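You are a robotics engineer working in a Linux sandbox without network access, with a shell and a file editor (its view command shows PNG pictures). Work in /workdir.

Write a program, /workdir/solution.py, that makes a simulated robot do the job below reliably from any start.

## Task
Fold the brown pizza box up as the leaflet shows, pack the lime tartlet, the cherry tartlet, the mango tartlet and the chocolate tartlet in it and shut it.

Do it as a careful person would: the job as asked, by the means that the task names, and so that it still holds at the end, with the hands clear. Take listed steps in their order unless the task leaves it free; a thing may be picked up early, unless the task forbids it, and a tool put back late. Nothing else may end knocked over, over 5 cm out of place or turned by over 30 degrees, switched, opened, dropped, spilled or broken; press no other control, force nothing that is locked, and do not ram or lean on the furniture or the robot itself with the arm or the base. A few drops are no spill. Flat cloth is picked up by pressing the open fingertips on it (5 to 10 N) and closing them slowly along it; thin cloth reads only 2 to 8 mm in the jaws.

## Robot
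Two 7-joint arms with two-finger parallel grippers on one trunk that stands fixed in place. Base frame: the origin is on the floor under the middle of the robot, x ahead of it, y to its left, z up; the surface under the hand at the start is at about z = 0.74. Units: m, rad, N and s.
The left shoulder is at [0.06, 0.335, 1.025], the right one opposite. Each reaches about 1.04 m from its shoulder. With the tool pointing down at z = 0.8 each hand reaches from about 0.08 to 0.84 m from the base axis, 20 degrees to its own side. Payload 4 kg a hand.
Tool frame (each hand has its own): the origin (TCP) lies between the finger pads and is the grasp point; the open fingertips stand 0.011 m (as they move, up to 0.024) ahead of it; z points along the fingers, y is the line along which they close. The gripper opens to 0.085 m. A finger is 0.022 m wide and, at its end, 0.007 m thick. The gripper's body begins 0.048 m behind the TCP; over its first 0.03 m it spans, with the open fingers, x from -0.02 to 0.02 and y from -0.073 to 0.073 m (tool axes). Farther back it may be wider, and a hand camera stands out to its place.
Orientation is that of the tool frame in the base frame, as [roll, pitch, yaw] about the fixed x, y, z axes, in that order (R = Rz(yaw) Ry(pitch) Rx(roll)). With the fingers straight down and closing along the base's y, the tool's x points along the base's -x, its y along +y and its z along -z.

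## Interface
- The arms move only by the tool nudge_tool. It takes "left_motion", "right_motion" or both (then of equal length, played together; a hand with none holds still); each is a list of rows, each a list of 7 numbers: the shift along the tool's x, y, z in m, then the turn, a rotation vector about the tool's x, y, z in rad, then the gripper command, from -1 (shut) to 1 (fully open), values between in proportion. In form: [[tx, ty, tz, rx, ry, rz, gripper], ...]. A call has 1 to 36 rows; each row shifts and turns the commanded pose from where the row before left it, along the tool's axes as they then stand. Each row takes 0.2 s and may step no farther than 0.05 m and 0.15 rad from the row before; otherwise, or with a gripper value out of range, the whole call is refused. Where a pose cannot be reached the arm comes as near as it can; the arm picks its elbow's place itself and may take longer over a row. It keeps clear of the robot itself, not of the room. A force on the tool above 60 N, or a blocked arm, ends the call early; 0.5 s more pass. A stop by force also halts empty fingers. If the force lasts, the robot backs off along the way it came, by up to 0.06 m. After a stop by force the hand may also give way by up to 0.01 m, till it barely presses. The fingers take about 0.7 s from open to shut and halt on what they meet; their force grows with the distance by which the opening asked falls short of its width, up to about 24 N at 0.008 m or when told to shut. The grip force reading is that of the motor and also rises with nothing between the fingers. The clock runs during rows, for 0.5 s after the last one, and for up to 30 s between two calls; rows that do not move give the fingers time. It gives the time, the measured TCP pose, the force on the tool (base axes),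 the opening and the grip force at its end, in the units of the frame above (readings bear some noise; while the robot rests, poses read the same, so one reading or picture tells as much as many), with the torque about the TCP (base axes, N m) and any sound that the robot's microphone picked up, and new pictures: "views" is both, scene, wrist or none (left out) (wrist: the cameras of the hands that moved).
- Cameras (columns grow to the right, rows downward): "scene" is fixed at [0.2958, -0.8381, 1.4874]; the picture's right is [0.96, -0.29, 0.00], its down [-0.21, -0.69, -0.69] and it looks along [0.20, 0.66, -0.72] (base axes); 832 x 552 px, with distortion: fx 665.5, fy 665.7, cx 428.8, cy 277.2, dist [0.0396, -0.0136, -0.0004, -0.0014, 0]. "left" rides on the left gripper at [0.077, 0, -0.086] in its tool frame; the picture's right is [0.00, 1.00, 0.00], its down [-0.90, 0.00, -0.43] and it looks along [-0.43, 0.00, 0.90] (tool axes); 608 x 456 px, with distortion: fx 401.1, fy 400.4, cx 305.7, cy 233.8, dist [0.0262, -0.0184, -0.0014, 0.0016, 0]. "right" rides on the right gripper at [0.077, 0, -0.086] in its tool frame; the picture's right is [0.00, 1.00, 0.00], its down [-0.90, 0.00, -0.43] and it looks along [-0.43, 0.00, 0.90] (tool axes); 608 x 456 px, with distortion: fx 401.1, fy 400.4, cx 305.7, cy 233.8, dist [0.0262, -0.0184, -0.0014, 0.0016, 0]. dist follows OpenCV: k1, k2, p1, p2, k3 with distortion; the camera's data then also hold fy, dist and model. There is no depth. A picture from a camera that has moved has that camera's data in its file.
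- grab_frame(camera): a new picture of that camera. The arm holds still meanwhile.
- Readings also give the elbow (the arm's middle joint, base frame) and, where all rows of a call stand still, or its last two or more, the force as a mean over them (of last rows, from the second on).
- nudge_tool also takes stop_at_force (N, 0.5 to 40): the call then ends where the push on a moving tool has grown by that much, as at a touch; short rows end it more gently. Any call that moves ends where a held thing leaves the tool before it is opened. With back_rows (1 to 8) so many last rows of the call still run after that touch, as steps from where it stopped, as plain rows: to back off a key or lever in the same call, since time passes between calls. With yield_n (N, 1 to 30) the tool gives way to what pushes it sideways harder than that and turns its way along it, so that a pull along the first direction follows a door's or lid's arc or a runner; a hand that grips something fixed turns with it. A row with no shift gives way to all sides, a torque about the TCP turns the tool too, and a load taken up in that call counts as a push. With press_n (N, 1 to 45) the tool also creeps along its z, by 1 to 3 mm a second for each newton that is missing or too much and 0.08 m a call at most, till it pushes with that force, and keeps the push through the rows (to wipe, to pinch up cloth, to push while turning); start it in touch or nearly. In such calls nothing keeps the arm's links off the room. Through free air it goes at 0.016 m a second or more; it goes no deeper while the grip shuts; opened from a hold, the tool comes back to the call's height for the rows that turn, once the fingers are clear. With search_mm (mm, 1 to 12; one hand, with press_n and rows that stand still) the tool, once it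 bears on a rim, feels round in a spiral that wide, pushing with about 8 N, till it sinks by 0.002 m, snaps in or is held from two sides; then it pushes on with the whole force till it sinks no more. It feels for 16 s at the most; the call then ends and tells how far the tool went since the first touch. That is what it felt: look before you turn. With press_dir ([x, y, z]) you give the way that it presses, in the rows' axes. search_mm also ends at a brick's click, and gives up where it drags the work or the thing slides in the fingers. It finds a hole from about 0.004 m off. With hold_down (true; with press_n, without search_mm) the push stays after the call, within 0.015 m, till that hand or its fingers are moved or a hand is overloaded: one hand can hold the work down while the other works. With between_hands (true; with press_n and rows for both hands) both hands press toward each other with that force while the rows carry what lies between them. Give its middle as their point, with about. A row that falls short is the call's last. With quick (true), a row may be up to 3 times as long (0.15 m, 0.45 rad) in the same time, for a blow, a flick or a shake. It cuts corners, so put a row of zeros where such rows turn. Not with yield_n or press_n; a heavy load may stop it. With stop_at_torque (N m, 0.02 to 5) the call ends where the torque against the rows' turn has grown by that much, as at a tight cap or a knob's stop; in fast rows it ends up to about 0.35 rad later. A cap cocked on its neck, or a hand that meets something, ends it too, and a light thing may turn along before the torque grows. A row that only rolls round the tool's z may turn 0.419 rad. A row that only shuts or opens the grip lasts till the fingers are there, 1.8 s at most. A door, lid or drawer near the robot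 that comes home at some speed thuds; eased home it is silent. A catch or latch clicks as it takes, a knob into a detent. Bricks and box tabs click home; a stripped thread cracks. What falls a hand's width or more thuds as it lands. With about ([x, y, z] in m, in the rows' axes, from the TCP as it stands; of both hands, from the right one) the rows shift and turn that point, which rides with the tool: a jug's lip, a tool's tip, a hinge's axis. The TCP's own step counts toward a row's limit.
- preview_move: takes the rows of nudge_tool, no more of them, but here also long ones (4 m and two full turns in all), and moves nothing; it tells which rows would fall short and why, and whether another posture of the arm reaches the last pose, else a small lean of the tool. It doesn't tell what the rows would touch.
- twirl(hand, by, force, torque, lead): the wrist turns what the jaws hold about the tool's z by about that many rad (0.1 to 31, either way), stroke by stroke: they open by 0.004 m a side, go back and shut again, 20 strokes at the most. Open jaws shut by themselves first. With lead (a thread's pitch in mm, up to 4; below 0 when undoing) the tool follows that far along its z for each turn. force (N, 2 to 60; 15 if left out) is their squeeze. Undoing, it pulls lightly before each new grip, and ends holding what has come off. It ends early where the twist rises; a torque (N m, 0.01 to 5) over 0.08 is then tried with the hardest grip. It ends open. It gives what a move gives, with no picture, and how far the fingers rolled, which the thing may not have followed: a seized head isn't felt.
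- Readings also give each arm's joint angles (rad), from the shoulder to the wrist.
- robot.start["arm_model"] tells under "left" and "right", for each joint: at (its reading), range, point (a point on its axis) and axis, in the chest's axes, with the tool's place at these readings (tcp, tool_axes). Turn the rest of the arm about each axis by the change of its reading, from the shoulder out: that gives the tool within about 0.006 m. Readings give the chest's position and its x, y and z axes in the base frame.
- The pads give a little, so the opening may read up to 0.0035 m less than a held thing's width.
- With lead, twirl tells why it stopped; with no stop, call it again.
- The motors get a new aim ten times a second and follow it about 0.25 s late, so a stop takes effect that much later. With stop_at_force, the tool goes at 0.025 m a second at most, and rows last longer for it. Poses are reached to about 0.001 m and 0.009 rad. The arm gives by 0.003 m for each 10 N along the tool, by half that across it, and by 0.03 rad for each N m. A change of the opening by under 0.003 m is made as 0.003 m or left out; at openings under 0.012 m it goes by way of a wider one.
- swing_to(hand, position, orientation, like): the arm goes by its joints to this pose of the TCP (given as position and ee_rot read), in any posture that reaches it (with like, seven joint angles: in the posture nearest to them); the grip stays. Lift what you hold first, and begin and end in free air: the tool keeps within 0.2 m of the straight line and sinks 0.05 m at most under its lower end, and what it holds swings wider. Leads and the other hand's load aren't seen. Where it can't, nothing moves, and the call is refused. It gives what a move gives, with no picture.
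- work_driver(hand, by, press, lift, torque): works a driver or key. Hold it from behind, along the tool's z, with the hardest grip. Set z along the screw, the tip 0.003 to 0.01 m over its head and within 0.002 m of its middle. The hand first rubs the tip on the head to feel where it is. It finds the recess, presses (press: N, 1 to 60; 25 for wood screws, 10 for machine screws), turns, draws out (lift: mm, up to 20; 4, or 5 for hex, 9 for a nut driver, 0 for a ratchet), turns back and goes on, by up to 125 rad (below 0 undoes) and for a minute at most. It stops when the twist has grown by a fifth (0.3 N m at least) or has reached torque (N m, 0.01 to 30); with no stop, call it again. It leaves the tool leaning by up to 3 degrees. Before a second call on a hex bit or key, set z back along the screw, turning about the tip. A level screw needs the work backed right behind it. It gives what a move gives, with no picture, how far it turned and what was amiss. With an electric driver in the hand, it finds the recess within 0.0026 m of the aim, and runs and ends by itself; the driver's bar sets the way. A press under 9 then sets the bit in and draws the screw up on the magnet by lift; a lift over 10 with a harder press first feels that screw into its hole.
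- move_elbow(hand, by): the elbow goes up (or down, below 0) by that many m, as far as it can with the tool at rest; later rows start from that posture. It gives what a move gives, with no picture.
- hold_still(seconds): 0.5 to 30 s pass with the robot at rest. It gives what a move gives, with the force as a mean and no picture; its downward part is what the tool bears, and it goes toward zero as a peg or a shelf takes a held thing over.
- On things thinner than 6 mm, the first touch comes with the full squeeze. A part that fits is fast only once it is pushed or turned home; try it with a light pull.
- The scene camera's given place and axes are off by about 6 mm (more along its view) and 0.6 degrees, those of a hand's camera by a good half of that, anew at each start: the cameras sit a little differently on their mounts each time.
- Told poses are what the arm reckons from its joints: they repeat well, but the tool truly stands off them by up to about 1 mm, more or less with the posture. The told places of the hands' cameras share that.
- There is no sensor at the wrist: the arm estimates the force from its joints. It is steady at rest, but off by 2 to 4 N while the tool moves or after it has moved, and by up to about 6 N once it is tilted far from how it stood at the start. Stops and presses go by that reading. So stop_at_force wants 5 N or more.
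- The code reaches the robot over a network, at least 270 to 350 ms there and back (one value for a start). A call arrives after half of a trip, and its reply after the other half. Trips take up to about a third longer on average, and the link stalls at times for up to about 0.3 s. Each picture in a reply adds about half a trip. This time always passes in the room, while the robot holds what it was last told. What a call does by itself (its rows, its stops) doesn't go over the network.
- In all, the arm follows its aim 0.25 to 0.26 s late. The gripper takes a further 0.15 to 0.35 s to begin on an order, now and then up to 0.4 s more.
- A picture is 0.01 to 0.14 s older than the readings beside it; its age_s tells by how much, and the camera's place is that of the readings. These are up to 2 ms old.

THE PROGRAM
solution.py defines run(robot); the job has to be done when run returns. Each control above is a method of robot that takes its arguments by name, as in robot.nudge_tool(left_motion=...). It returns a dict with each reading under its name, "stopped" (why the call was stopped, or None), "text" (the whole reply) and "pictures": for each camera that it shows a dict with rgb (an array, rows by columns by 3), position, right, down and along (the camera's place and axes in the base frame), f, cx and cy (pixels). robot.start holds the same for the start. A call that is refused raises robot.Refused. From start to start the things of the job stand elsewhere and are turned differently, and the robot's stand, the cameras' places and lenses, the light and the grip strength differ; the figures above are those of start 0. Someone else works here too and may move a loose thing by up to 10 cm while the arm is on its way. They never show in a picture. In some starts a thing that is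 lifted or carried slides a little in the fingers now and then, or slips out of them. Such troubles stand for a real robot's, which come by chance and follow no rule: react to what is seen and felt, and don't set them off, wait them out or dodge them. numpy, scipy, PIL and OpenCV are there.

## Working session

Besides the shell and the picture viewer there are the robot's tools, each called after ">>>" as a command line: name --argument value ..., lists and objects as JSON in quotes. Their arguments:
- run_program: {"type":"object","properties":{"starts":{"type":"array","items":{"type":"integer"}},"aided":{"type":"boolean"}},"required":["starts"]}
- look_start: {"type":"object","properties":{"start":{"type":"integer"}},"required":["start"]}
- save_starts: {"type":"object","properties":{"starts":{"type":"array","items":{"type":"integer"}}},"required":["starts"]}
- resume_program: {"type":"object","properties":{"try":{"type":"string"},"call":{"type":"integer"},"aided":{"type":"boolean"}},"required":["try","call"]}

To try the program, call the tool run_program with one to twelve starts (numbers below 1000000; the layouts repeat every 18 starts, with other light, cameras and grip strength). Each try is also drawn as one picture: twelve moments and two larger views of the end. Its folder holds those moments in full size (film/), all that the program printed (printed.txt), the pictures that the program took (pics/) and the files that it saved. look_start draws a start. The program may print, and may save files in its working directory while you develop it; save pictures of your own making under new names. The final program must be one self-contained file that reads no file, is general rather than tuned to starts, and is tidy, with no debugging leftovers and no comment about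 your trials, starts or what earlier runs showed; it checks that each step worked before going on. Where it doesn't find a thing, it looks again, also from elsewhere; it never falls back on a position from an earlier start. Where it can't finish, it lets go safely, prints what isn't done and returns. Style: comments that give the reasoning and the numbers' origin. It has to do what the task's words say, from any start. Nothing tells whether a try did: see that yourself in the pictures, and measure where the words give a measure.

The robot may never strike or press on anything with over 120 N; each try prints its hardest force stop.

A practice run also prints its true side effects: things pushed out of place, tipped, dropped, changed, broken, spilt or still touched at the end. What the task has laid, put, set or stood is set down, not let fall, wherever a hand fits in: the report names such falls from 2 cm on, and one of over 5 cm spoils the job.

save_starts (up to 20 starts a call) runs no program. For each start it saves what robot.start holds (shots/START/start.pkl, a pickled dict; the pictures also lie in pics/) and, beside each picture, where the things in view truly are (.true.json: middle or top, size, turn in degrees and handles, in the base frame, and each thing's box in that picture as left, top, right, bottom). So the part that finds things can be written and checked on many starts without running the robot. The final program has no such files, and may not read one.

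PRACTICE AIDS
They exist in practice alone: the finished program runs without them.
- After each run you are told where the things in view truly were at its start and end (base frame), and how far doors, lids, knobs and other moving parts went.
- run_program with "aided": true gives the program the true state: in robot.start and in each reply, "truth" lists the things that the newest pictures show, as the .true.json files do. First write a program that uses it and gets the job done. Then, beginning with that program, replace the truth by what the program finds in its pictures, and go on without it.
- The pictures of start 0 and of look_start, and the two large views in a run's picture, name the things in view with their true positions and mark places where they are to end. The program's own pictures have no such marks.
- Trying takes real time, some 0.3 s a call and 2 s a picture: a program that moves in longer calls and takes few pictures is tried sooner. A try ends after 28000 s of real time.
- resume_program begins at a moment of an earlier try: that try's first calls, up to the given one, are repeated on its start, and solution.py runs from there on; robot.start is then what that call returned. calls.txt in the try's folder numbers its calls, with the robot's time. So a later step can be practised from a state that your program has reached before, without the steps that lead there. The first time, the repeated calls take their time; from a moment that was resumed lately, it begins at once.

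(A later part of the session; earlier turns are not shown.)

>>> look_start --start 11

```text
time_s: 0.0
left_position: [0.4948, 0.2245, 1.0278]
left_ee_rot: [-3.141, 0.0, -3.141]
left_ft_force: [0.0, 0.0, 0.0]
left_moment: [0.0, 0.0, 0.0]
left_finger_gap: 0.0853
left_grip_force: 0.0
left_joint angles: [-0.122, 0.401, -0.531, 1.473, 0.206, 1.323, 2.717]
left_elbow: [0.22, 0.3559, 1.413]
right_position: [0.5075, -0.1947, 1.0398]
right_ee_rot: [-3.139, 0.0, 3.141]
right_ft_force: [0.0, 0.0, 0.0]
right_moment: [0.0, 0.0, 0.0]
right_finger_gap: 0.0853
right_grip_force: 0.0
right_joint angles: [-0.208, 0.515, -0.836, 1.368, 0.379, 1.422, 2.525]
right_elbow: [0.257, -0.379, 1.393]
chest position: [0.0001, 0.0001, 1.0249]
chest axes: [[1.0, -0.0002, 0.0], [0.0002, 1.0, 0.0], [0.0, 0.0, 1.0]]
pictures: runs/002_start11/pics/000_scene.png, runs/002_start11/pics/000_right.png, runs/002_start11/pics/000_left.png
```

View /workdir/runs/002_start11/pics/000_scene.png

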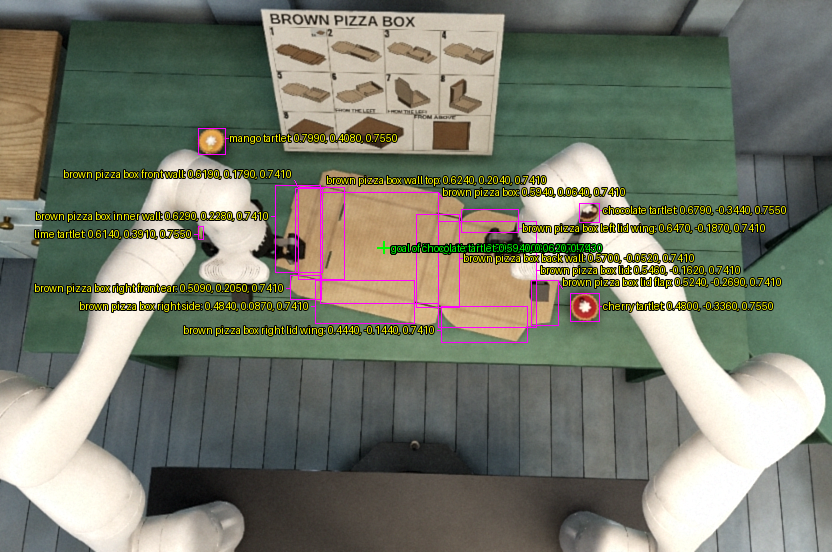

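```bash
cd /workdir; ls -R runs; python3 -c "
import importlib
for m in ['mujoco','matplotlib','shapely','skimage','torch','sklearn','numba','trimesh']:
    print(m, importlib.util.find_spec(m) is not None) if hasattr(importlib,'util') else None
import importlib.util
for m in ['mujoco','matplotlib','shapely','skimage','torch','sklearn','numba','trimesh']:
    print(m, importlib.util.find_spec(m) is not None)
"; which gcc g++ cc
```

```text
runs:
002_start11

runs/002_start11:
pics

runs/002_start11/pics:
000_left.json
000_left.png
000_right.json
000_right.png
000_scene.json
000_scene.png
mujoco True
matplotlib False
shapely False
skimage False
torch False
sklearn False
numba False
trimesh Falsewhich: no gcc in (/usr/local/sbin:/usr/local/bin:/usr/sbin:/usr/bin:/sbin:/bin)
which: no g++ in (/usr/local/sbin:/usr/local/bin:/usr/sbin:/usr/bin:/sbin:/bin)
which: no cc in (/usr/local/sbin:/usr/local/bin:/usr/sbin:/usr/bin:/sbin:/bin)
```

```bash
mkdir -p /workdir/dev; cd /workdir/dev; cat > lib0.py <<'EOF'
import numpy as np, cv2, json
from scipy.spatial.transform import Rotation as Rot
np.set_printoptions(precision=4, suppress=True, linewidth=160)
def unit(v):
    v=np.asarray(v,float); return v/np.linalg.norm(v)
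def frame(z, y=None, x=None):
    z=unit(z)
    if y is not None:
        y=np.asarray(y,float); y=unit(y-z*(y@z)); x=np.cross(y,z)
    else:
        x=np.asarray(x,float); x=unit(x-z*(x@z)); y=np.cross(z,x)
    return np.column_stack([x,y,z])
def rot(axis,deg): return Rot.from_rotvec(unit(axis)*np.radians(deg)).as_matrix()
DOWN=frame([0,0,-1],y=[0,1,0])
class Bot:
    def __init__(s,robot):
        s.r=robot; s.last=robot.start; s.cmd={}; s.g={}
        for h in ('left','right'):
            s.cmd[h]=s.pose(h); s.g[h]=float(np.clip(s.last[h+'_finger_gap']/0.0425-1,-1,1))
    def pose(s,h):
        return np.array(s.last[h+'_position']), Rot.from_euler('xyz',s.last[h+'_ee_rot']).as_matrix()
    def path(s,h,wps,step=0.03,turn=0.12):
        p,R=s.cmd[h]; g=s.g[h]; out=[]
        for w in wps:
            q=np.asarray(w[0],float) if w[0] is not None else p
            Q=w[1] if len(w)>1 and w[1] is not None else R
            g=(w[2]/0.0425-1) if len(w)>2 and w[2] is not None else g
            rv=Rot.from_matrix(R.T@Q).as_rotvec()
            n=max(1,int(np.ceil(max(np.linalg.norm(q-p)/step,np.linalg.norm(rv)/turn))))
            for i in range(1,n+1): out.append((p+(q-p)*i/n,R@Rot.from_rotvec(rv*i/n).as_matrix(),g))
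            p,R=q,Q
        return out
    def go(s,left=None,right=None,step=0.03,turn=0.12,views='none',**kw):
        P={h:s.path(h,w,step,turn) for h,w in (('left',left),('right',right)) if w is not None}
        n=max(len(v) for v in P.values())
        for h in P: P[h]+= [P[h][-1]]*(n-len(P[h]))
        for a in range(0,n,36):
            args={}
            for h in P:
                p,R=s.cmd[h]; rows=[]
                for q,Q,g in P[h][a:a+36]:
                    rows.append([*map(float,R.T@(q-p)),*map(float,Rot.from_matrix(R.T@Q).as_rotvec()),float(np.clip(g,-1,1))]); p,R=q,Q
                args[h+'_motion']=rows; s.cmd[h]=(p,R); s.g[h]=g
            if a+36>=n and views!='none': args['views']=views
            s.last=s.r.nudge_tool(**args,**kw)
            if s.last['stopped'] or kw.get('press_n'):
                if s.last['stopped']: print('  STOP',s.last['stopped'])
                for h in P: s.cmd[h]=s.pose(h)
                if s.last['stopped']: break
        return s.last
    def rep(s,tag=''):
        o=tag
        for h in ('left','right'):
            p,R=s.pose(h); c,C=s.cmd[h]
            o+=f" | {h[0]} p{p} e{np.round((p-c)*1000,1)} a{np.degrees(np.linalg.norm(Rot.from_matrix(C.T@R).as_rotvec())):.1f} F{s.last[h+'_ft_force']} gap{s.last[h+'_finger_gap']}"
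        print(o)
def truth(res):
    t=res.get('truth') or []
    if isinstance(t,dict): t=t.get('things',t)
    return {x['name'].replace('brown pizza box','').strip() or 'box':x for x in t}
def angles(res):
    return {k:v['now'] for k,v in truth(res).items() if 'now' in v}
CAMR=np.column_stack([[0,1,0],[-0.9025,0,-0.4307],[-0.4307,0,0.9025]]); CAMP=np.array([0.077,0,-0.086])
def look_pose(eye,target,down):
    al=unit(np.asarray(target,float)-eye); d=np.asarray(down,float); d=unit(d-al*(d@al)); r=np.cross(d,al)
    R=np.column_stack([r,d,al])@CAMR.T; u,_,vt=np.linalg.svd(R); R=u@vt
    return np.asarray(eye)-R@CAMP,R
EOF
cat > e1.py <<'EOF'
def run(robot):
    b=Bot(robot); print(type(robot.start.get('truth')), list(robot.start.keys()))
    T=truth(robot.start); print(T.keys())
    c=np.array(T['box']['centre'])
    # leaflet
    r=b.go(right=[([0.45,-0.35,1.05],DOWN)],left=[look_pose(np.array([0.55,0.0,1.15]),[0.88,0.0,0.90],[0,0,-1])],views='both'); b.rep(); print(r['text'])
    r=b.go(left=[look_pose(np.array([0.62,0.0,1.08]),[0.88,0.0,0.93],[0,0,-1])],views='wrist'); b.rep()
    r=b.go(left=[look_pose(np.array([0.62,-0.12,1.08]),[0.88,-0.12,0.93],[0,0,-1])],views='wrist'); b.rep()
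    r=b.go(left=[look_pose(c+[-0.03,0.08,0.50],c+[-0.03,0.08,0],[1,0,0])],views='wrist'); b.rep()
    r=b.go(left=[look_pose(c+[0.0,-0.08,0.28],c+[0.0,-0.08,0],[1,0,0])],views='wrist'); b.rep()
    r=b.go(left=[look_pose(c+[-0.02,0.24,0.28],c+[-0.02,0.24,0],[1,0,0])],views='wrist'); b.rep()
    r=b.go(left=[look_pose(c+[-0.02,0.1,0.28],c+[-0.02,0.1,0],[1,0,0])],views='wrist'); b.rep()
    print(angles(r))
EOF
cat lib0.py e1.py > ../solution.py; python3 -c "import mujoco; print(mujoco.__version__)"
```

```text
3.10.0
```

>>> run_program --starts '[1]' --aided true

```text
start 1: the program ran to its end; ended at 21 s after 7 calls; force stops 0; side effects: none; picture: runs/003_start1/film.png
truly, at the start (base frame, m): brown pizza box middle [0.507, -0.097, 0.741], turned 6.0 degrees; lime tartlet middle [0.431, 0.328, 0.755], turned 153.0 degrees; brown pizza box inside top [0.507, -0.095, 0.743], turned 6.0 degrees; cherry tartlet middle [0.34, -0.35, 0.755], turned 63.0 degrees; mango tartlet middle [0.617, 0.35, 0.755], turned -73.0 degrees; chocolate tartlet middle [0.653, -0.421, 0.755], turned 80.0 degrees; brown pizza box front wall middle [0.52, -0.215, 0.741], turned to -0.0 degrees (shut 90.0, open 0.0); brown pizza box wall top middle [0.522, -0.239, 0.741], turned to 0.0 degrees (shut 90.0, open 0.0); brown pizza box inner wall middle [0.525, -0.264, 0.741], turned to 0.0 degrees (shut 90.0, open 0.0); brown pizza box left front ear middle [0.407, -0.228, 0.741], turned to -0.0 degrees (shut 90.0, open 0.0); brown pizza box right front ear middle [0.632, -0.205, 0.741], turned to -0.0 degrees (shut 90.0, open 0.0); brown pizza box left side middle [0.395, -0.109, 0.741], turned to 0.0 degrees (shut 90.0, open 0.0); brown pizza box right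 side middle [0.62, -0.085, 0.741], turned to 0.0 degrees (shut 90.0, open 0.0); brown pizza box lid middle [0.483, 0.133, 0.741], turned to 0.0 degrees (shut 90.0, open 0.0); brown pizza box left lid wing middle [0.38, 0.125, 0.741], turned to 0.0 degrees (shut 90.0, open 0.0); brown pizza box lid flap middle [0.472, 0.241, 0.741], turned to 0.0 degrees (shut 90.0, open 0.0)
truly, at the end (base frame, m): brown pizza box middle [0.507, -0.097, 0.741], turned 6.0 degrees; lime tartlet middle [0.431, 0.328, 0.755], turned 153.0 degrees; brown pizza box inside top [0.507, -0.095, 0.743], turned 6.0 degrees; cherry tartlet middle [0.34, -0.35, 0.755], turned 63.0 degrees; chocolate tartlet middle [0.653, -0.421, 0.755], turned 80.0 degrees; box leaflet middle [0.819, -0.1, 0.873], turned -81.0 degrees; brown pizza box right side middle [0.62, -0.085, 0.741], turned to 0.0 degrees (shut 90.0, open 0.0); brown pizza box back wall middle [0.495, 0.021, 0.741], turned to -0.0 degrees (shut 90.0, open 0.0); brown pizza box right lid wing middle [0.586, 0.147, 0.741], turned to 0.0 degrees (shut 90.0, open 0.0); brown pizza box right front ear middle [0.632, -0.205, 0.741], turned to -0.0 degrees (shut 90.0, open 0.0); brown pizza box lid middle [0.483, 0.133, 0.741], turned to 0.0 degrees (shut 90.0, open 0.0); brown pizza box inner wall middle [0.525, -0.264, 0.741], turned to 0.0 degrees (shut 90.0, open 0.0); brown pizza box left front ear middle [0.407, -0.228, 0.741], turned to -0.0 degrees (shut 90.0, open 0.0); brown pizza box wall top middle [0.522, -0.239, 0.741], turned to 0.0 degrees (shut 90.0, open 0.0); brown pizza box front wall middle [0.52, -0.215, 0.741], turned to -0.0 degrees (shut 90.0, open 0.0); brown pizza box left back ear middle [0.383, 0.008, 0.741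], turned to 0.0 degrees (shut 90.0, open 0.0)
truly, parts that move: brown pizza box front wall turns from 90 (shut) to 0 (open) degrees: -0 at the start, -0 to -0 on the way, -0 at the end; brown pizza box wall top turns from 90 (shut) to 0 (open) degrees: 0 at the start, 0 to 0 on the way, 0 at the end; brown pizza box inner wall turns from 90 (shut) to 0 (open) degrees: 0 at the start, 0 to 0 on the way, 0 at the end; brown pizza box left front ear turns from 90 (shut) to 0 (open) degrees: -0 at the start, -0 to -0 on the way, -0 at the end; brown pizza box right front ear turns from 90 (shut) to 0 (open) degrees: -0 at the start, -0 to -0 on the way, -0 at the end; brown pizza box left side turns from 90 (shut) to 0 (open) degrees: 0 at the start, 0 to 0 on the way, 0 at the end; brown pizza box right side turns from 90 (shut) to 0 (open) degrees: 0 at the start, 0 to 0 on the way, 0 at the end; brown pizza box lid turns from 90 (shut) to 0 (open) degrees: 0 at the start, 0 to 0 on the way, 0 at the end
wall top', 'inner wall', 'left front ear', 'right front ear', 'left side', 'right side', 'lid', 'left lid wing', 'lid flap'])
 | l p[0.5226 0.0739 1.0597] e[-96.1  73.9   2.5] a94.0 F[1.4, 1.5, -1.4] gap0.0852 | r p[ 0.4503 -0.3496  1.0498] e[ 0.3  0.4 -0.2] a0.0 F[-0.3, -0.9, 0.2] gap0.0852
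time_s: 3.7
left_position: [0.5226, 0.0739, 1.0597]
left_ee_rot: [2.351, -0.466, 2.088]
left_ft_force: [1.4, 1.5, -1.4]
left_moment: [-0.03, 0.04, 0.24]
left_finger_gap: 0.0852
left_grip_force: 0.1
left_joint angles: [0.482, 0.873, -1.037, 1.234, 1.379, 2.049, 3.06]
left_elbow: [0.347, 0.19, 1.299]
left hand out of reach, approached as far as the arm can: row 14 (row 14: joint 6, 7 at its end (1 is at the shoulder); short by 0.008 m and 0.105 rad)
right_position: [0.4503, -0.3496, 1.0498]
right_ee_rot: [3.141, 0.0, -3.141]
right_ft_force: [-0.3, -0.9, 0.2]
right_moment: [0.02, -0.01, -0.01]
right_finger_gap: 0.0852
right_grip_force: 0.0
right_joint angles: [-0.836, 0.396, -1.117, 1.588, 0.361, 1.386, 2.824]
right_elbow: [0.1591, -0.4521, 1.415]
left joints allow a turn about the tool's z of: [0.0, -6.283]
right joints allow a turn about the tool's z of: [6.283, -0.873]
chest position: [-0.0001, 0.0, 1.0249]
chest axes: [[1.0, 0.0, 0.0], [0.0, 1.0, 0.0], [0.0, 0.0, 1.0]]
 | l p[0.5721 0.0947 0.9937] e[-127.6   94.7   -2.8] a94.1 F[1.1, 0.2, -0.2] gap0.0852 | r p[ 0.4503 -0.3496  1.0498] e[ 0.3  0.4 -0.2] a0.0 F[-0.6, -1.2, 0.1] gap0.0852
 | l p[0.5721 0.0946 0.9942] e[-127.6  214.6   -2.3] a94.1 F[1.1, 0.6, 0.0] gap0.0852 | r p[ 0.4502 -0.3496  1.0497] e[ 0.2  0.4 -0.3] a0.0 F[-0.4, -1.1, 0.0] gap0.0852
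 | l p[0.4534 0.0611 1.0537] e[-56.1  78.1 -76.5] a176.0 F[6.2, 0.3, -1.6] gap0.0852 | r p[ 0.4502 -0.3495  1.0498] e[ 0.2  0.5 -0.2] a0.0 F[-0.4, -1.1, -0.2] gap0.0852
 | l p[0.6753 0.1752 0.9393] e[135.8 352.2  29.1] a176.1 F[3.0, 2.7, -3.5] gap0.0852 | r p[ 0.45   -0.3496  1.0499] e[ 0.   0.4 -0.1] a0.0 F[0.4, -1.0, -0.4] gap0.0852
 | l p[ 0.6305 -0.1376  0.9924] e[ 111.  -280.6   82.2] a176.0 F[5.6, 0.7, -3.3] gap0.0852 | r p[ 0.45   -0.3498  1.0498] e[ 0.   0.2 -0.2] a0.0 F[0.6, -1.1, -0.7] gap0.0852
 | l p[ 0.6528 -0.0013  0.9771] e[133.3  -4.3  66.9] a176.1 F[5.4, 0.3, -4.6] gap0.0852 | r p[ 0.4499 -0.3498  1.0497] e[-0.1  0.2 -0.3] a0.0 F[0.5, -1.1, -0.7] gap0.0852
{'right side': 0.0, 'back wall': -0.0, 'right lid wing': 0.0, 'right front ear': -0.0, 'lid': 0.0, 'inner wall': 0.0, 'left front ear': -0.0, 'wall top': 0.0, 'front wall': -0.0, 'left back ear': 0.0}
```

```bash
cd /workdir/runs/003_start1; ls . pics film; cat calls.txt | cut -c1-300; python3 -c "
from PIL import Image
import glob
fs=sorted(glob.glob('pics/*left.png'))
im=Image.new('RGB',(608*3,456*3))
for i,f in enumerate(fs): im.paste(Image.open(f),((i%3)*608,(i//3)*456))
im.save('/tmp/a.png')"
```

```text
.:
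calls.txt
film
film.png
pics
printed.txt
solution.py

film:
00_0s.png
01_0s.png
02_4s.png
03_4s.png
04_4s.png
05_11s.png
06_11s.png
07_18s.png
08_18s.png
09_18s.png
10_21s.png
11_21s.png

pics:
000_left.json
000_left.png
000_right.json
000_right.png
000_scene.json
000_scene.png
001_left.json
001_left.png
001_right.json
001_right.png
001_scene.json
001_scene.png
002_left.json
002_left.png
003_left.json
003_left.png
004_left.json
004_left.png
006_left.json
006_left.png
007_left.json
007_left.png
009_left.json
009_left.png
1 3.7 s nudge_tool
2 5.9 s nudge_tool
3 7.0 s nudge_tool
4 11.2 s nudge_tool
5 14.3 s nudge_tool
6 18.3 s nudge_tool
7 21.1 s nudge_tool
```

View /workdir/runs/003_start1/film.png

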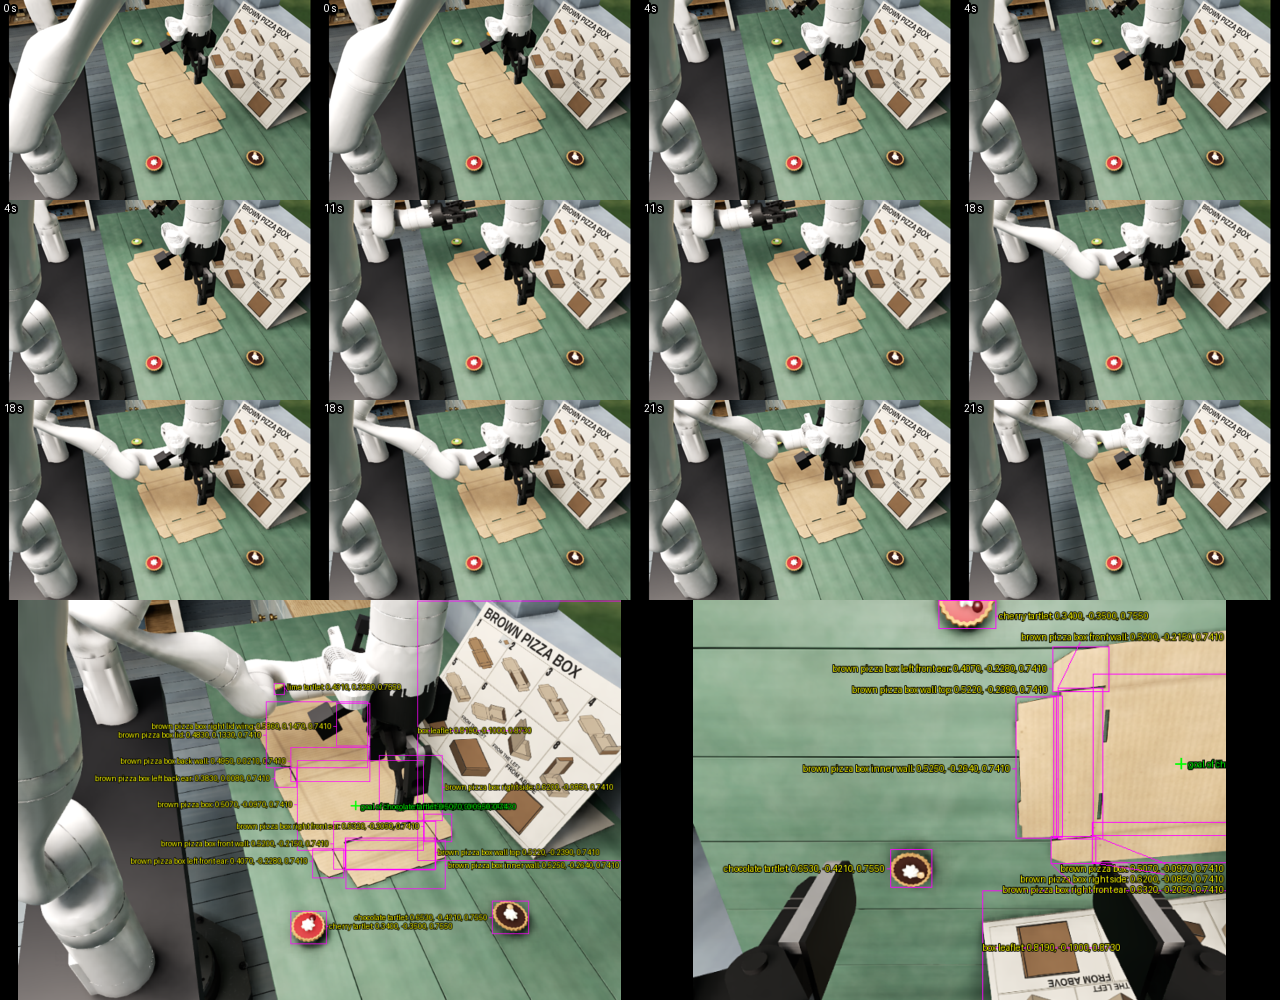

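```bash
cd /workdir/dev; cat > e1.py <<'EOF'
def run(robot):
    b=Bot(robot)
    T=truth(robot.start)
    c=np.array(T['box']['centre'])
    r=b.go(right=[([0.45,-0.35,1.05],DOWN)],left=[look_pose(np.array([0.52,-0.02,1.12]),[0.82,-0.06,0.90],[0,0,1])],views='wrist'); b.rep()
    r=b.go(left=[look_pose(np.array([0.62,0.0,1.05]),[0.82,-0.02,0.90],[0,0,1])],views='wrist'); b.rep()
    r=b.go(left=[look_pose(np.array([0.64,-0.16,1.05]),[0.84,-0.16,0.90],[0,0,1])],views='wrist'); b.rep()
    r=b.go(left=[look_pose(c+[-0.08,0.08,0.48],c+[-0.0,0.08,0],[1,0,0])],views='wrist'); b.rep()
    r=b.go(left=[look_pose(c+[0.0,-0.06,0.28],c+[0.02,-0.06,0],[1,0,0])],views='wrist'); b.rep()
    r=b.go(left=[look_pose(c+[-0.02,0.24,0.28],c+[-0.0,0.24,0],[1,0,0])],views='wrist'); b.rep()
    r=b.go(left=[look_pose(c+[-0.02,0.1,0.28],c+[-0.0,0.1,0],[1,0,0])],views='wrist'); b.rep()
    # look at the right gripper from the left
    r=b.go(right=[([0.5,-0.2,0.95],DOWN,0.085)],left=[look_pose(np.array([0.5,0.15,1.05]),[0.5,-0.2,1.03],[0,0,1])],views='both'); b.rep(); print(r['text'])
    r=b.go(left=[look_pose(np.array([0.5,0.02,0.97]),[0.5,-0.2,0.97],[0,0,1])],views='wrist'); b.rep()
    r=b.go(right=[([0.5,-0.2,0.95],rot([0,0,1],90)@DOWN,0.085)],left=[(None,)],views='wrist'); b.rep()
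    r=b.go(right=[(None,None,0.04)]*6,left=[(None,)],views='wrist'); b.rep()
    r=b.go(right=[(None,None,0.0)]*6,left=[(None,)],views='wrist'); b.rep()
    r=b.go(left=[look_pose(np.array([0.5,0.15,1.05]),[0.5,-0.2,1.03],[0,0,1])],views='wrist'); b.rep()
EOF
cat lib0.py e1.py > ../solution.py
```

```text
(no output)
```

>>> run_program --starts '[1]' --aided true

```text
start 1: the program ran to its end; ended at 38 s after 13 calls; force stops 0; side effects: none; picture: runs/004_start1/film.png
truly, at the start (base frame, m): brown pizza box middle [0.507, -0.097, 0.741], turned 6.0 degrees; lime tartlet middle [0.431, 0.328, 0.755], turned 153.0 degrees; brown pizza box inside top [0.507, -0.095, 0.743], turned 6.0 degrees; cherry tartlet middle [0.34, -0.35, 0.755], turned 63.0 degrees; mango tartlet middle [0.617, 0.35, 0.755], turned -73.0 degrees; chocolate tartlet middle [0.653, -0.421, 0.755], turned 80.0 degrees; brown pizza box front wall middle [0.52, -0.215, 0.741], turned to -0.0 degrees (shut 90.0, open 0.0); brown pizza box wall top middle [0.522, -0.239, 0.741], turned to 0.0 degrees (shut 90.0, open 0.0); brown pizza box inner wall middle [0.525, -0.264, 0.741], turned to 0.0 degrees (shut 90.0, open 0.0); brown pizza box left front ear middle [0.407, -0.228, 0.741], turned to -0.0 degrees (shut 90.0, open 0.0); brown pizza box right front ear middle [0.632, -0.205, 0.741], turned to -0.0 degrees (shut 90.0, open 0.0); brown pizza box left side middle [0.395, -0.109, 0.741], turned to 0.0 degrees (shut 90.0, open 0.0); brown pizza box right side middle [0.62, -0.085, 0.741], turned to 0.0 degrees (shut 90.0, open 0.0); brown pizza box lid middle [0.483, 0.133, 0.741], turned to 0.0 degrees (shut 90.0, open 0.0); brown pizza box left lid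 wing middle [0.38, 0.125, 0.741], turned to 0.0 degrees (shut 90.0, open 0.0); brown pizza box lid flap middle [0.472, 0.241, 0.741], turned to 0.0 degrees (shut 90.0, open 0.0)
truly, at the end (base frame, m): brown pizza box middle [0.507, -0.097, 0.741], turned 6.0 degrees; lime tartlet middle [0.431, 0.328, 0.755], turned 153.0 degrees; cherry tartlet middle [0.34, -0.35, 0.755], turned 63.0 degrees; mango tartlet middle [0.617, 0.35, 0.755], turned -73.0 degrees; chocolate tartlet middle [0.653, -0.421, 0.755], turned 80.0 degrees; brown pizza box front wall middle [0.52, -0.215, 0.741], turned to -0.0 degrees (shut 90.0, open 0.0); brown pizza box wall top middle [0.522, -0.239, 0.741], turned to 0.0 degrees (shut 90.0, open 0.0); brown pizza box inner wall middle [0.525, -0.264, 0.741], turned to 0.0 degrees (shut 90.0, open 0.0); brown pizza box left front ear middle [0.407, -0.228, 0.741], turned to -0.0 degrees (shut 90.0, open 0.0); brown pizza box right front ear middle [0.632, -0.205, 0.741], turned to -0.0 degrees (shut 90.0, open 0.0); brown pizza box left side middle [0.395, -0.109, 0.741], turned to 0.0 degrees (shut 90.0, open 0.0); brown pizza box right side middle [0.62, -0.085, 0.741], turned to 0.0 degrees (shut 90.0, open 0.0); brown pizza box back wall middle [0.495, 0.021, 0.741], turned to -0.0 degrees (shut 90.0, open 0.0); brown pizza box left back ear middle [0.383, 0.008, 0.741], turned to 0.0 degrees (shut 90.0, open 0.0); brown pizza box right back ear middle [0.607, 0.032, 0.741], turned to 0.0 degrees (shut 90.0, open 0.0); box leaflet middle [0.819, -0.1, 0.873], turned -81.0 degrees
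truly, parts that move: brown pizza box front wall turns from 90 (shut) to 0 (open) degrees: -0 at the start, -0 to -0 on the way, -0 at the end; brown pizza box wall top turns from 90 (shut) to 0 (open) degrees: 0 at the start, 0 to 0 on the way, 0 at the end; brown pizza box inner wall turns from 90 (shut) to 0 (open) degrees: 0 at the start, 0 to 0 on the way, 0 at the end; brown pizza box left front ear turns from 90 (shut) to 0 (open) degrees: -0 at the start, -0 to -0 on the way, -0 at the end; brown pizza box right front ear turns from 90 (shut) to 0 (open) degrees: -0 at the start, -0 to -0 on the way, -0 at the end; brown pizza box left side turns from 90 (shut) to 0 (open) degrees: 0 at the start, 0 to 0 on the way, 0 at the end; brown pizza box right side turns from 90 (shut) to 0 (open) degrees: 0 at the start, 0 to 0 on the way, 0 at the end; brown pizza box lid turns from 90 (shut) to 0 (open) degrees: 0 at the start, 0 to 0 on the way, 0 at the end
0] gap0.0852
 | l p[ 0.5267 -0.0724  0.9473] e[-20.6  84.6  34.5] a2.5 F[-1.0, -1.6, -1.2] gap0.0852 | r p[ 0.4497 -0.3497  1.0496] e[-0.3  0.3 -0.4] a0.0 F[1.3, 0.6, -0.4] gap0.0852
 | l p[0.5172 0.229  0.9455] e[-10.1  86.   32.7] a2.6 F[-0.4, -0.3, -0.4] gap0.0852 | r p[ 0.4497 -0.3497  1.0496] e[-0.3  0.3 -0.4] a0.0 F[0.9, 0.5, -0.1] gap0.0852
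 | l p[0.5126 0.0889 0.9455] e[-14.7  85.9  32.7] a2.5 F[-0.5, 1.2, -1.0] gap0.0852 | r p[ 0.4497 -0.3496  1.0497] e[-0.3  0.4 -0.3] a0.0 F[1.2, 0.7, 0.2] gap0.0852
 | l p[0.4843 0.1215 1.0923] e[-15.7  83.9  16.2] a9.5 F[0.7, 0.6, -2.8] gap0.0852 | r p[ 0.4992 -0.2007  0.9493] e[-0.8 -0.7 -0.7] a0.0 F[-1.2, -1.6, 0.0] gap0.0852
time_s: 23.7
left_position: [0.4843, 0.1215, 1.0923]
left_ee_rot: [-3.0, 0.955, 1.787]
left_ft_force: [0.7, 0.6, -2.8]
left_moment: [-0.23, -0.05, -0.21]
left_finger_gap: 0.0852
left_grip_force: 0.1
left_joint angles: [-0.148, 1.735, -3.009, 1.733, 1.497, 2.049, 3.058]
left_elbow: [0.4681, 0.409, 0.9569]
left hand out of reach, approached as far as the arm can: row 16 (row 16: joint 6, 7 at its end (1 is at the shoulder); short by 0.007 m and 0.087 rad)
right_position: [0.4992, -0.2007, 0.9493]
right_ee_rot: [3.141, 0.0, -3.141]
right_ft_force: [-1.2, -1.6, 0.0]
right_moment: [0.15, -0.07, -0.1]
right_finger_gap: 0.0852
right_grip_force: 0.0
right_joint angles: [-0.293, 0.627, -0.946, 1.59, 0.534, 1.204, 2.382]
right_elbow: [0.29, -0.408, 1.369]
left joints allow a turn about the tool's z of: [0.0, -6.283]
right joints allow a turn about the tool's z of: [6.283, -1.222]
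chest position: [-0.0001, 0.0, 1.0249]
chest axes: [[1.0, 0.0, 0.0], [0.0, 1.0, 0.0], [0.0, 0.0, 1.0]]
 | l p[0.4848 0.0723 1.0562] e[-15.2 163.1  53.7] a11.1 F[3.5, 0.7, -1.5] gap0.0852 | r p[ 0.4991 -0.2009  0.9492] e[-0.9 -0.9 -0.8] a0.0 F[-0.8, -0.7, 0.0] gap0.0852
 | l p[0.4847 0.0722 1.0564] e[-15.3 163.   53.9] a11.1 F[2.3, -0.5, -1.1] gap0.0852 | r p[ 0.4992 -0.2004  0.9487] e[-0.8 -0.4 -1.3] a15.8 F[-0.4, -0.3, -1.0] gap0.0852
 | l p[0.4846 0.0721 1.0563] e[-15.4 162.9  53.8] a11.1 F[2.3, -0.4, -1.1] gap0.0852 | r p[ 0.499  -0.2002  0.9491] e[-1.  -0.2 -0.9] a15.8 F[-0.1, -0.5, -0.6] gap0.0396
 | l p[0.4846 0.0721 1.0563] e[-15.4 162.9  53.8] a11.1 F[2.2, -0.3, -1.1] gap0.0852 | r p[ 0.499  -0.2002  0.9491] e[-1.  -0.2 -0.9] a15.8 F[-0.1, -0.5, -0.6] gap0.0
 | l p[0.4783 0.1726 1.1355] e[-21.7 135.   59.4] a10.9 F[3.7, -0.4, -4.4] gap0.0852 | r p[ 0.499 -0.2    0.949] e[-1.  0. -1.] a15.8 F[0.4, 0.4, -0.6] gap0.0
```

```bash
cd /workdir; cat > dev/mont.py <<'EOF'
import sys,glob
from PIL import Image, ImageDraw
# usage: mont.py out cols scale files...
out,cols,sc=sys.argv[1],int(sys.argv[2]),float(sys.argv[3]); fs=sys.argv[4:]
ims=[Image.open(f).convert('RGB') for f in fs]
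W=int(max(i.width for i in ims)*sc);H=int(max(i.height for i in ims)*sc)
im=Image.new('RGB',(W*cols,H*((len(fs)+cols-1)//cols)))
for i,(f,a) in enumerate(zip(fs,ims)):
    a=a.resize((int(a.width*sc),int(a.height*sc)),Image.LANCZOS); ImageDraw.Draw(a).text((3,3),f.split('/')[-1],fill=(255,255,0))
    im.paste(a,((i%cols)*W,(i//cols)*H))
im.save(out)
EOF
head -c 1500 runs/004_start1/printed.txt; python3 dev/mont.py /tmp/a.png 3 0.9 runs/004_start1/pics/0{0[1-9],1?}_left.png
```

```text
 | l p[ 0.628  -0.0345  1.0804] e[ 0.3 -0.1 -0.7] a0.4 F[-0.1, 0.9, -0.6] gap0.0852 | r p[ 0.4496 -0.3495  1.0497] e[-0.4  0.5 -0.3] a0.0 F[0.2, -1.0, -0.3] gap0.0852
 | l p[ 0.7282 -0.0105  1.0095] e[ 0.5  0.3 -0.3] a0.4 F[-0.1, -1.1, -2.5] gap0.0852 | r p[ 0.4496 -0.3497  1.0497] e[-0.4  0.3 -0.3] a0.0 F[0.0, -0.5, -0.7] gap0.0852
 | l p[ 0.7399 -0.1089  1.0085] e[-8.2 51.1 -1. ] a1.7 F[1.9, 1.1, -0.4] gap0.0852 | r p[ 0.4497 -0.3497  1.0496] e[-0.3  0.3 -0.4] a0.0 F[-0.3, -0.3, -0.5] gap0.0852
 | l p[0.4735 0.0438 1.1142] e[-3.7 60.8 -2.9] a2.1 F[0.1, -2.3, -0.7] gap0.0852 | r p[ 0.4498 -0.3497  1.0496] e[-0.2  0.3 -0.4] a0.0 F[0.6, -1.2, 0.0] gap0.0852
 | l p[ 0.5267 -0.0724  0.9473] e[-20.6  84.6  34.5] a2.5 F[-1.0, -1.6, -1.2] gap0.0852 | r p[ 0.4497 -0.3497  1.0496] e[-0.3  0.3 -0.4] a0.0 F[1.3, 0.6, -0.4] gap0.0852
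 | l p[0.5172 0.229  0.9455] e[-10.1  86.   32.7] a2.6 F[-0.4, -0.3, -0.4] gap0.0852 | r p[ 0.4497 -0.3497  1.0496] e[-0.3  0.3 -0.4] a0.0 F[0.9, 0.5, -0.1] gap0.0852
 | l p[0.5126 0.0889 0.9455] e[-14.7  85.9  32.7] a2.5 F[-0.5, 1.2, -1.0] gap0.0852 | r p[ 0.4497 -0.3496  1.0497] e[-0.3  0.4 -0.3] a0.0 F[1.2, 0.7, 0.2] gap0.0852
 | l p[0.4843 0.1215 1.0923] e[-15.7  83.9  16.2] a9.5 F[0.7, 0.6, -2.8] gap0.0852 | r p[ 0.4992 -0.2007  0.9493] e[-0.8 -0.7 -0.7] a0.0 F[-1.2, -1.6, 0.0] gap0.0852
time_s: 23.7
left_position: [0.4843, 0.1215, 1.0923]
left_ee_rot: [-3.0, 0.955, 1.787]
left_ft_force: [0.7, 0.6, -2.8]
left_moment: [-0.23, -0.05, -0.21]
left_finger_g
```

View /tmp/a.png

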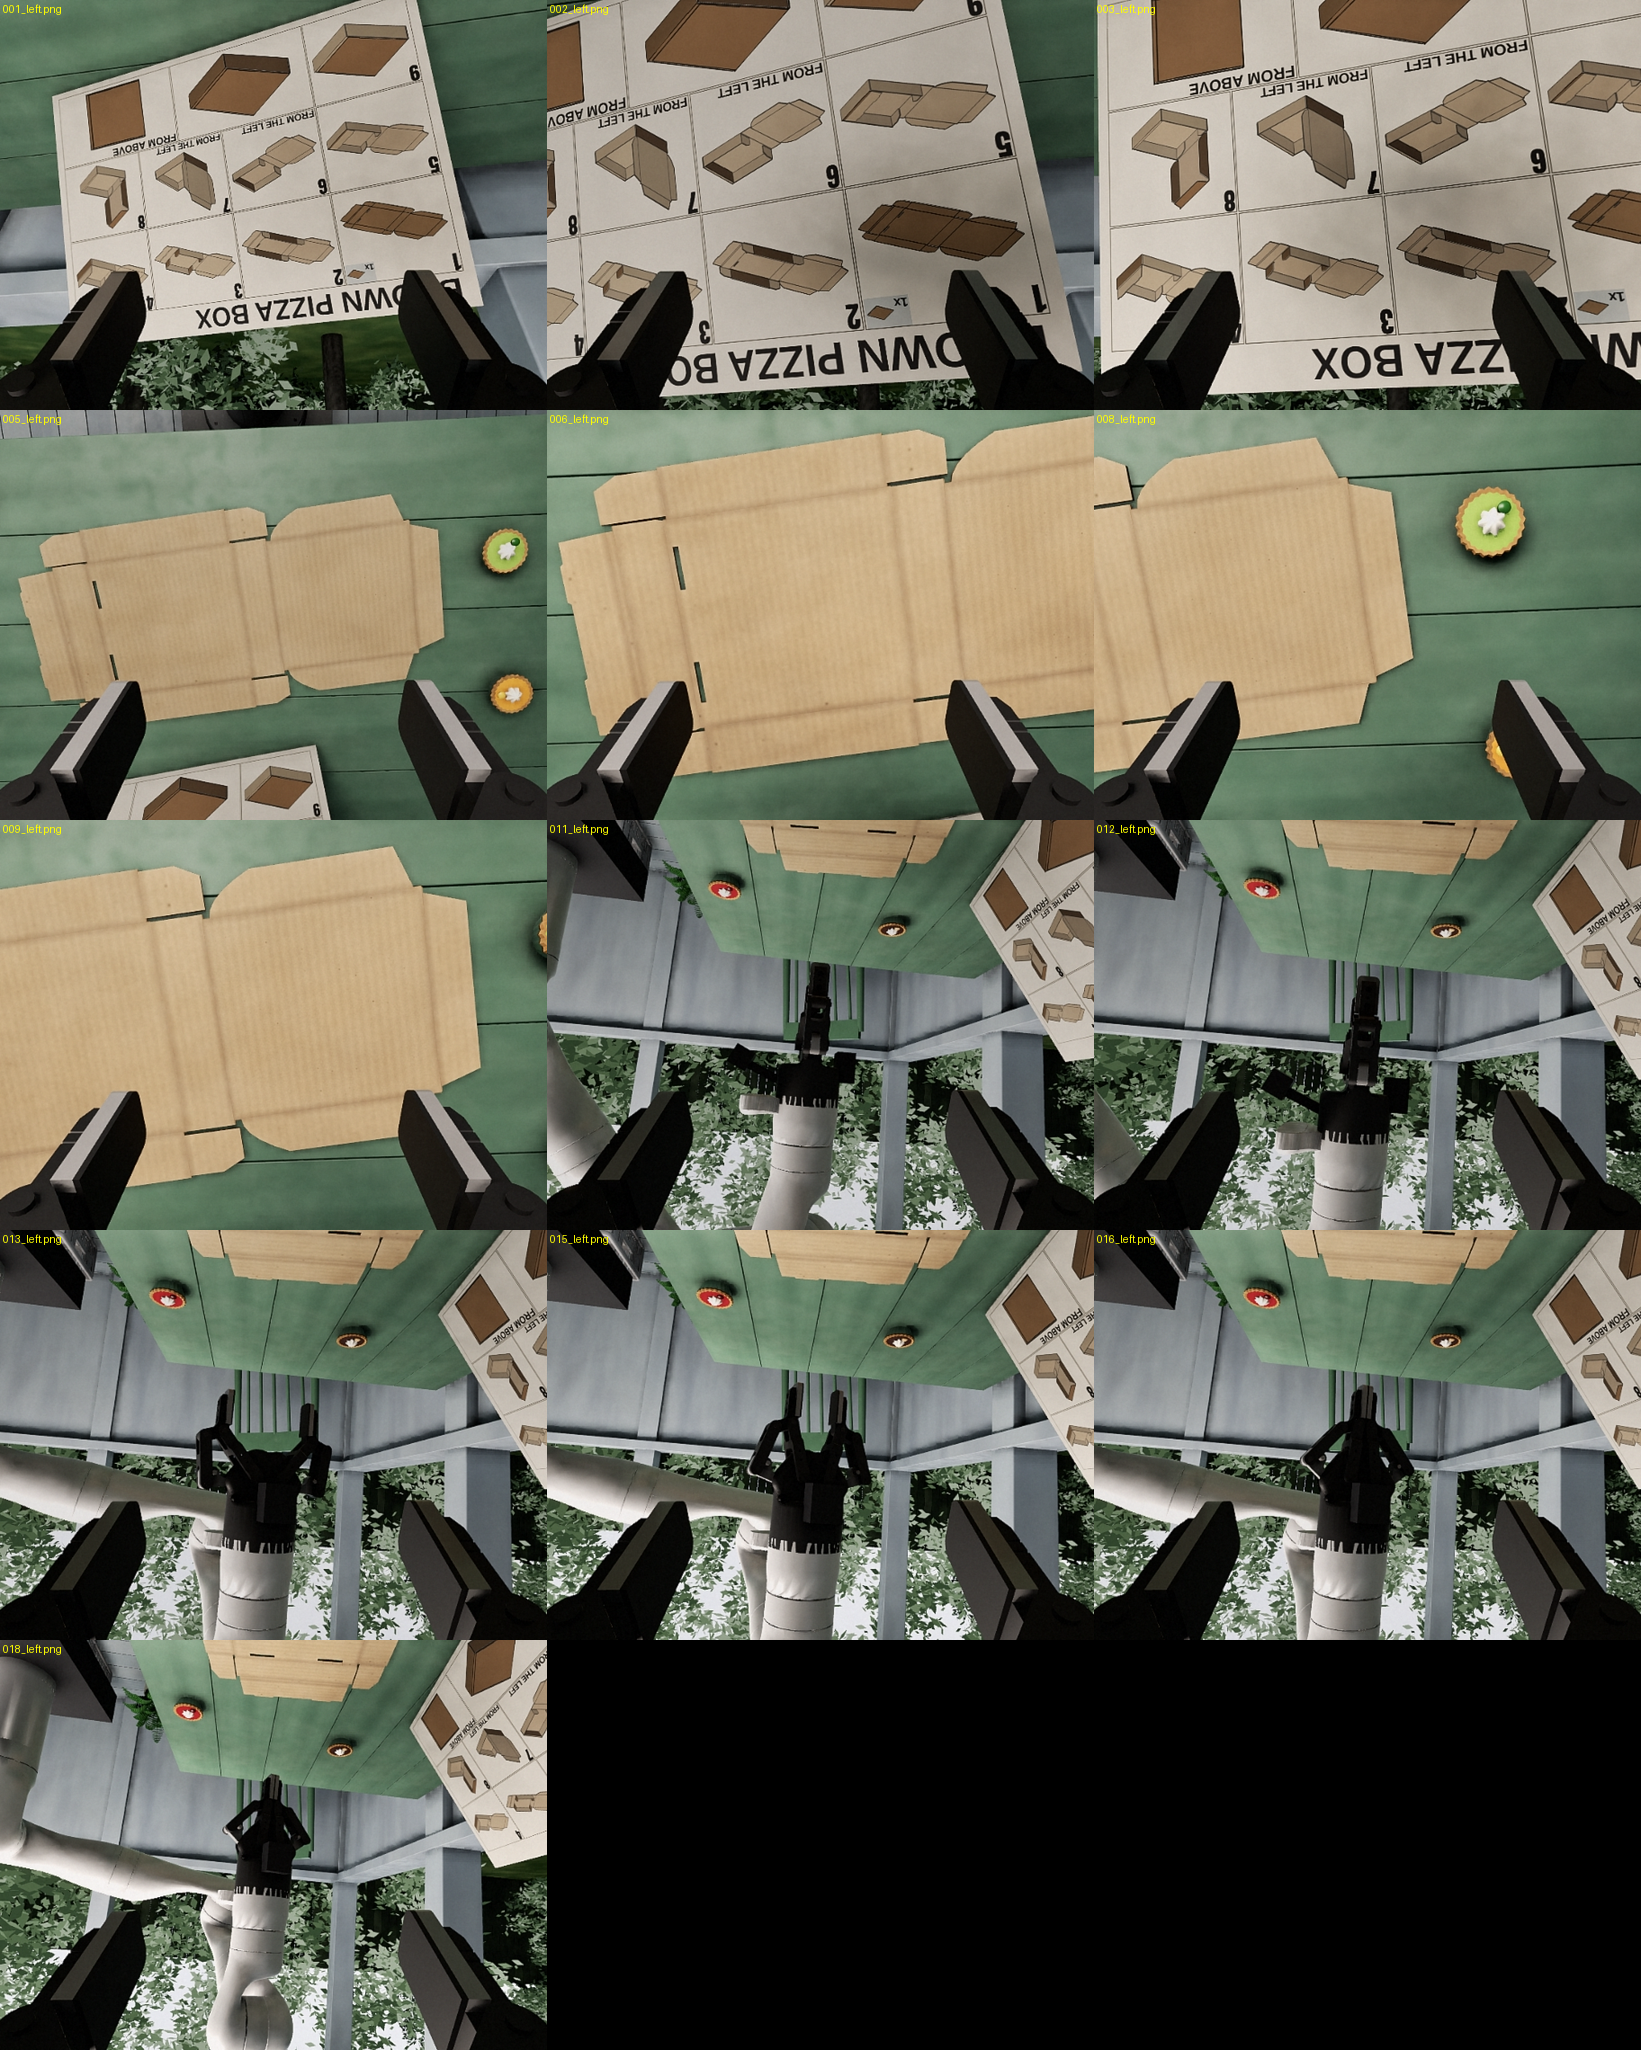

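```bash
cd /workdir; cat > dev/cam.py <<'EOF'
import json,numpy as np,cv2
from PIL import Image
def load(p):
    c=json.load(open(p[:-4]+'.json')); c['rgb']=np.array(Image.open(p).convert('RGB')); return c
def proj(c,P):
    P=np.asarray(P,float); d=P-np.array(c['position'])
    z=d@np.array(c['along']); x=d@np.array(c['right'])/z; y=d@np.array(c['down'])/z
    k1,k2,p1,p2,k3=c['dist']; r2=x*x+y*y; f=1+k1*r2+k2*r2*r2
    return np.stack([c['f']*(x*f+2*p1*x*y+p2*(r2+2*x*x))+c['cx'],c['fy']*(y*f+p1*(r2+2*y*y)+2*p2*x*y)+c['cy']],-1)
def ortho(c,o,ex,ey,xr,yr,res):
    xs=np.arange(xr[0],xr[1],res); ys=np.arange(yr[0],yr[1],res)
    X,Y=np.meshgrid(xs,ys); P=np.array(o)+X[...,None]*np.array(ex)+Y[...,None]*np.array(ey)
    uv=proj(c,P).astype(np.float32)
    return cv2.remap(c['rgb'],uv[...,0],uv[...,1],cv2.INTER_CUBIC)
EOF
cd dev; python3 -c "
from cam import *
d='../runs/004_start1/pics/'
a=np.radians(6.0); ex=np.array([np.cos(a),np.sin(a),0]); ey=np.array([-np.sin(a),np.cos(a),0]); o=[0.507,-0.097,0.743]
res=0.0004
ims=[]
for n in ['006','009']:
    im=ortho(load(d+n+'_left.png'),o,ey,ex,(-0.21,0.38),(-0.15,0.15),res)
    for v in np.arange(-200,381,20):
        u=int(round((v/1000+0.21)/res)); cv2.line(im,(u,0),(u,12),(255,0,0)); cv2.putText(im,str(v),(u-12,24),0,0.35,(255,255,255))
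        for w in np.arange(-140,141,20): cv2.circle(im,(u,int(round((w/1000+0.15)/res))),1,(0,0,255),-1)
    for v in np.arange(-140,141,20):
        u=int(round((v/1000+0.15)/res)); cv2.putText(im,str(v),(0,u+4),0,0.35,(255,255,255))
    ims.append(im)
Image.fromarray(np.vstack(ims)).save('/tmp/a.png')
A=Image.open(d+'003_left.png').rotate(180).resize((1216,912),Image.LANCZOS).crop((0,200,1216,800))
B=Image.open(d+'002_left.png').rotate(180).resize((1216,912),Image.LANCZOS).crop((0,200,1216,800))
Image.fromarray(np.vstack([np.array(A),np.array(B)])).save('/tmp/b.png')
"
```

```text
(no output)
```

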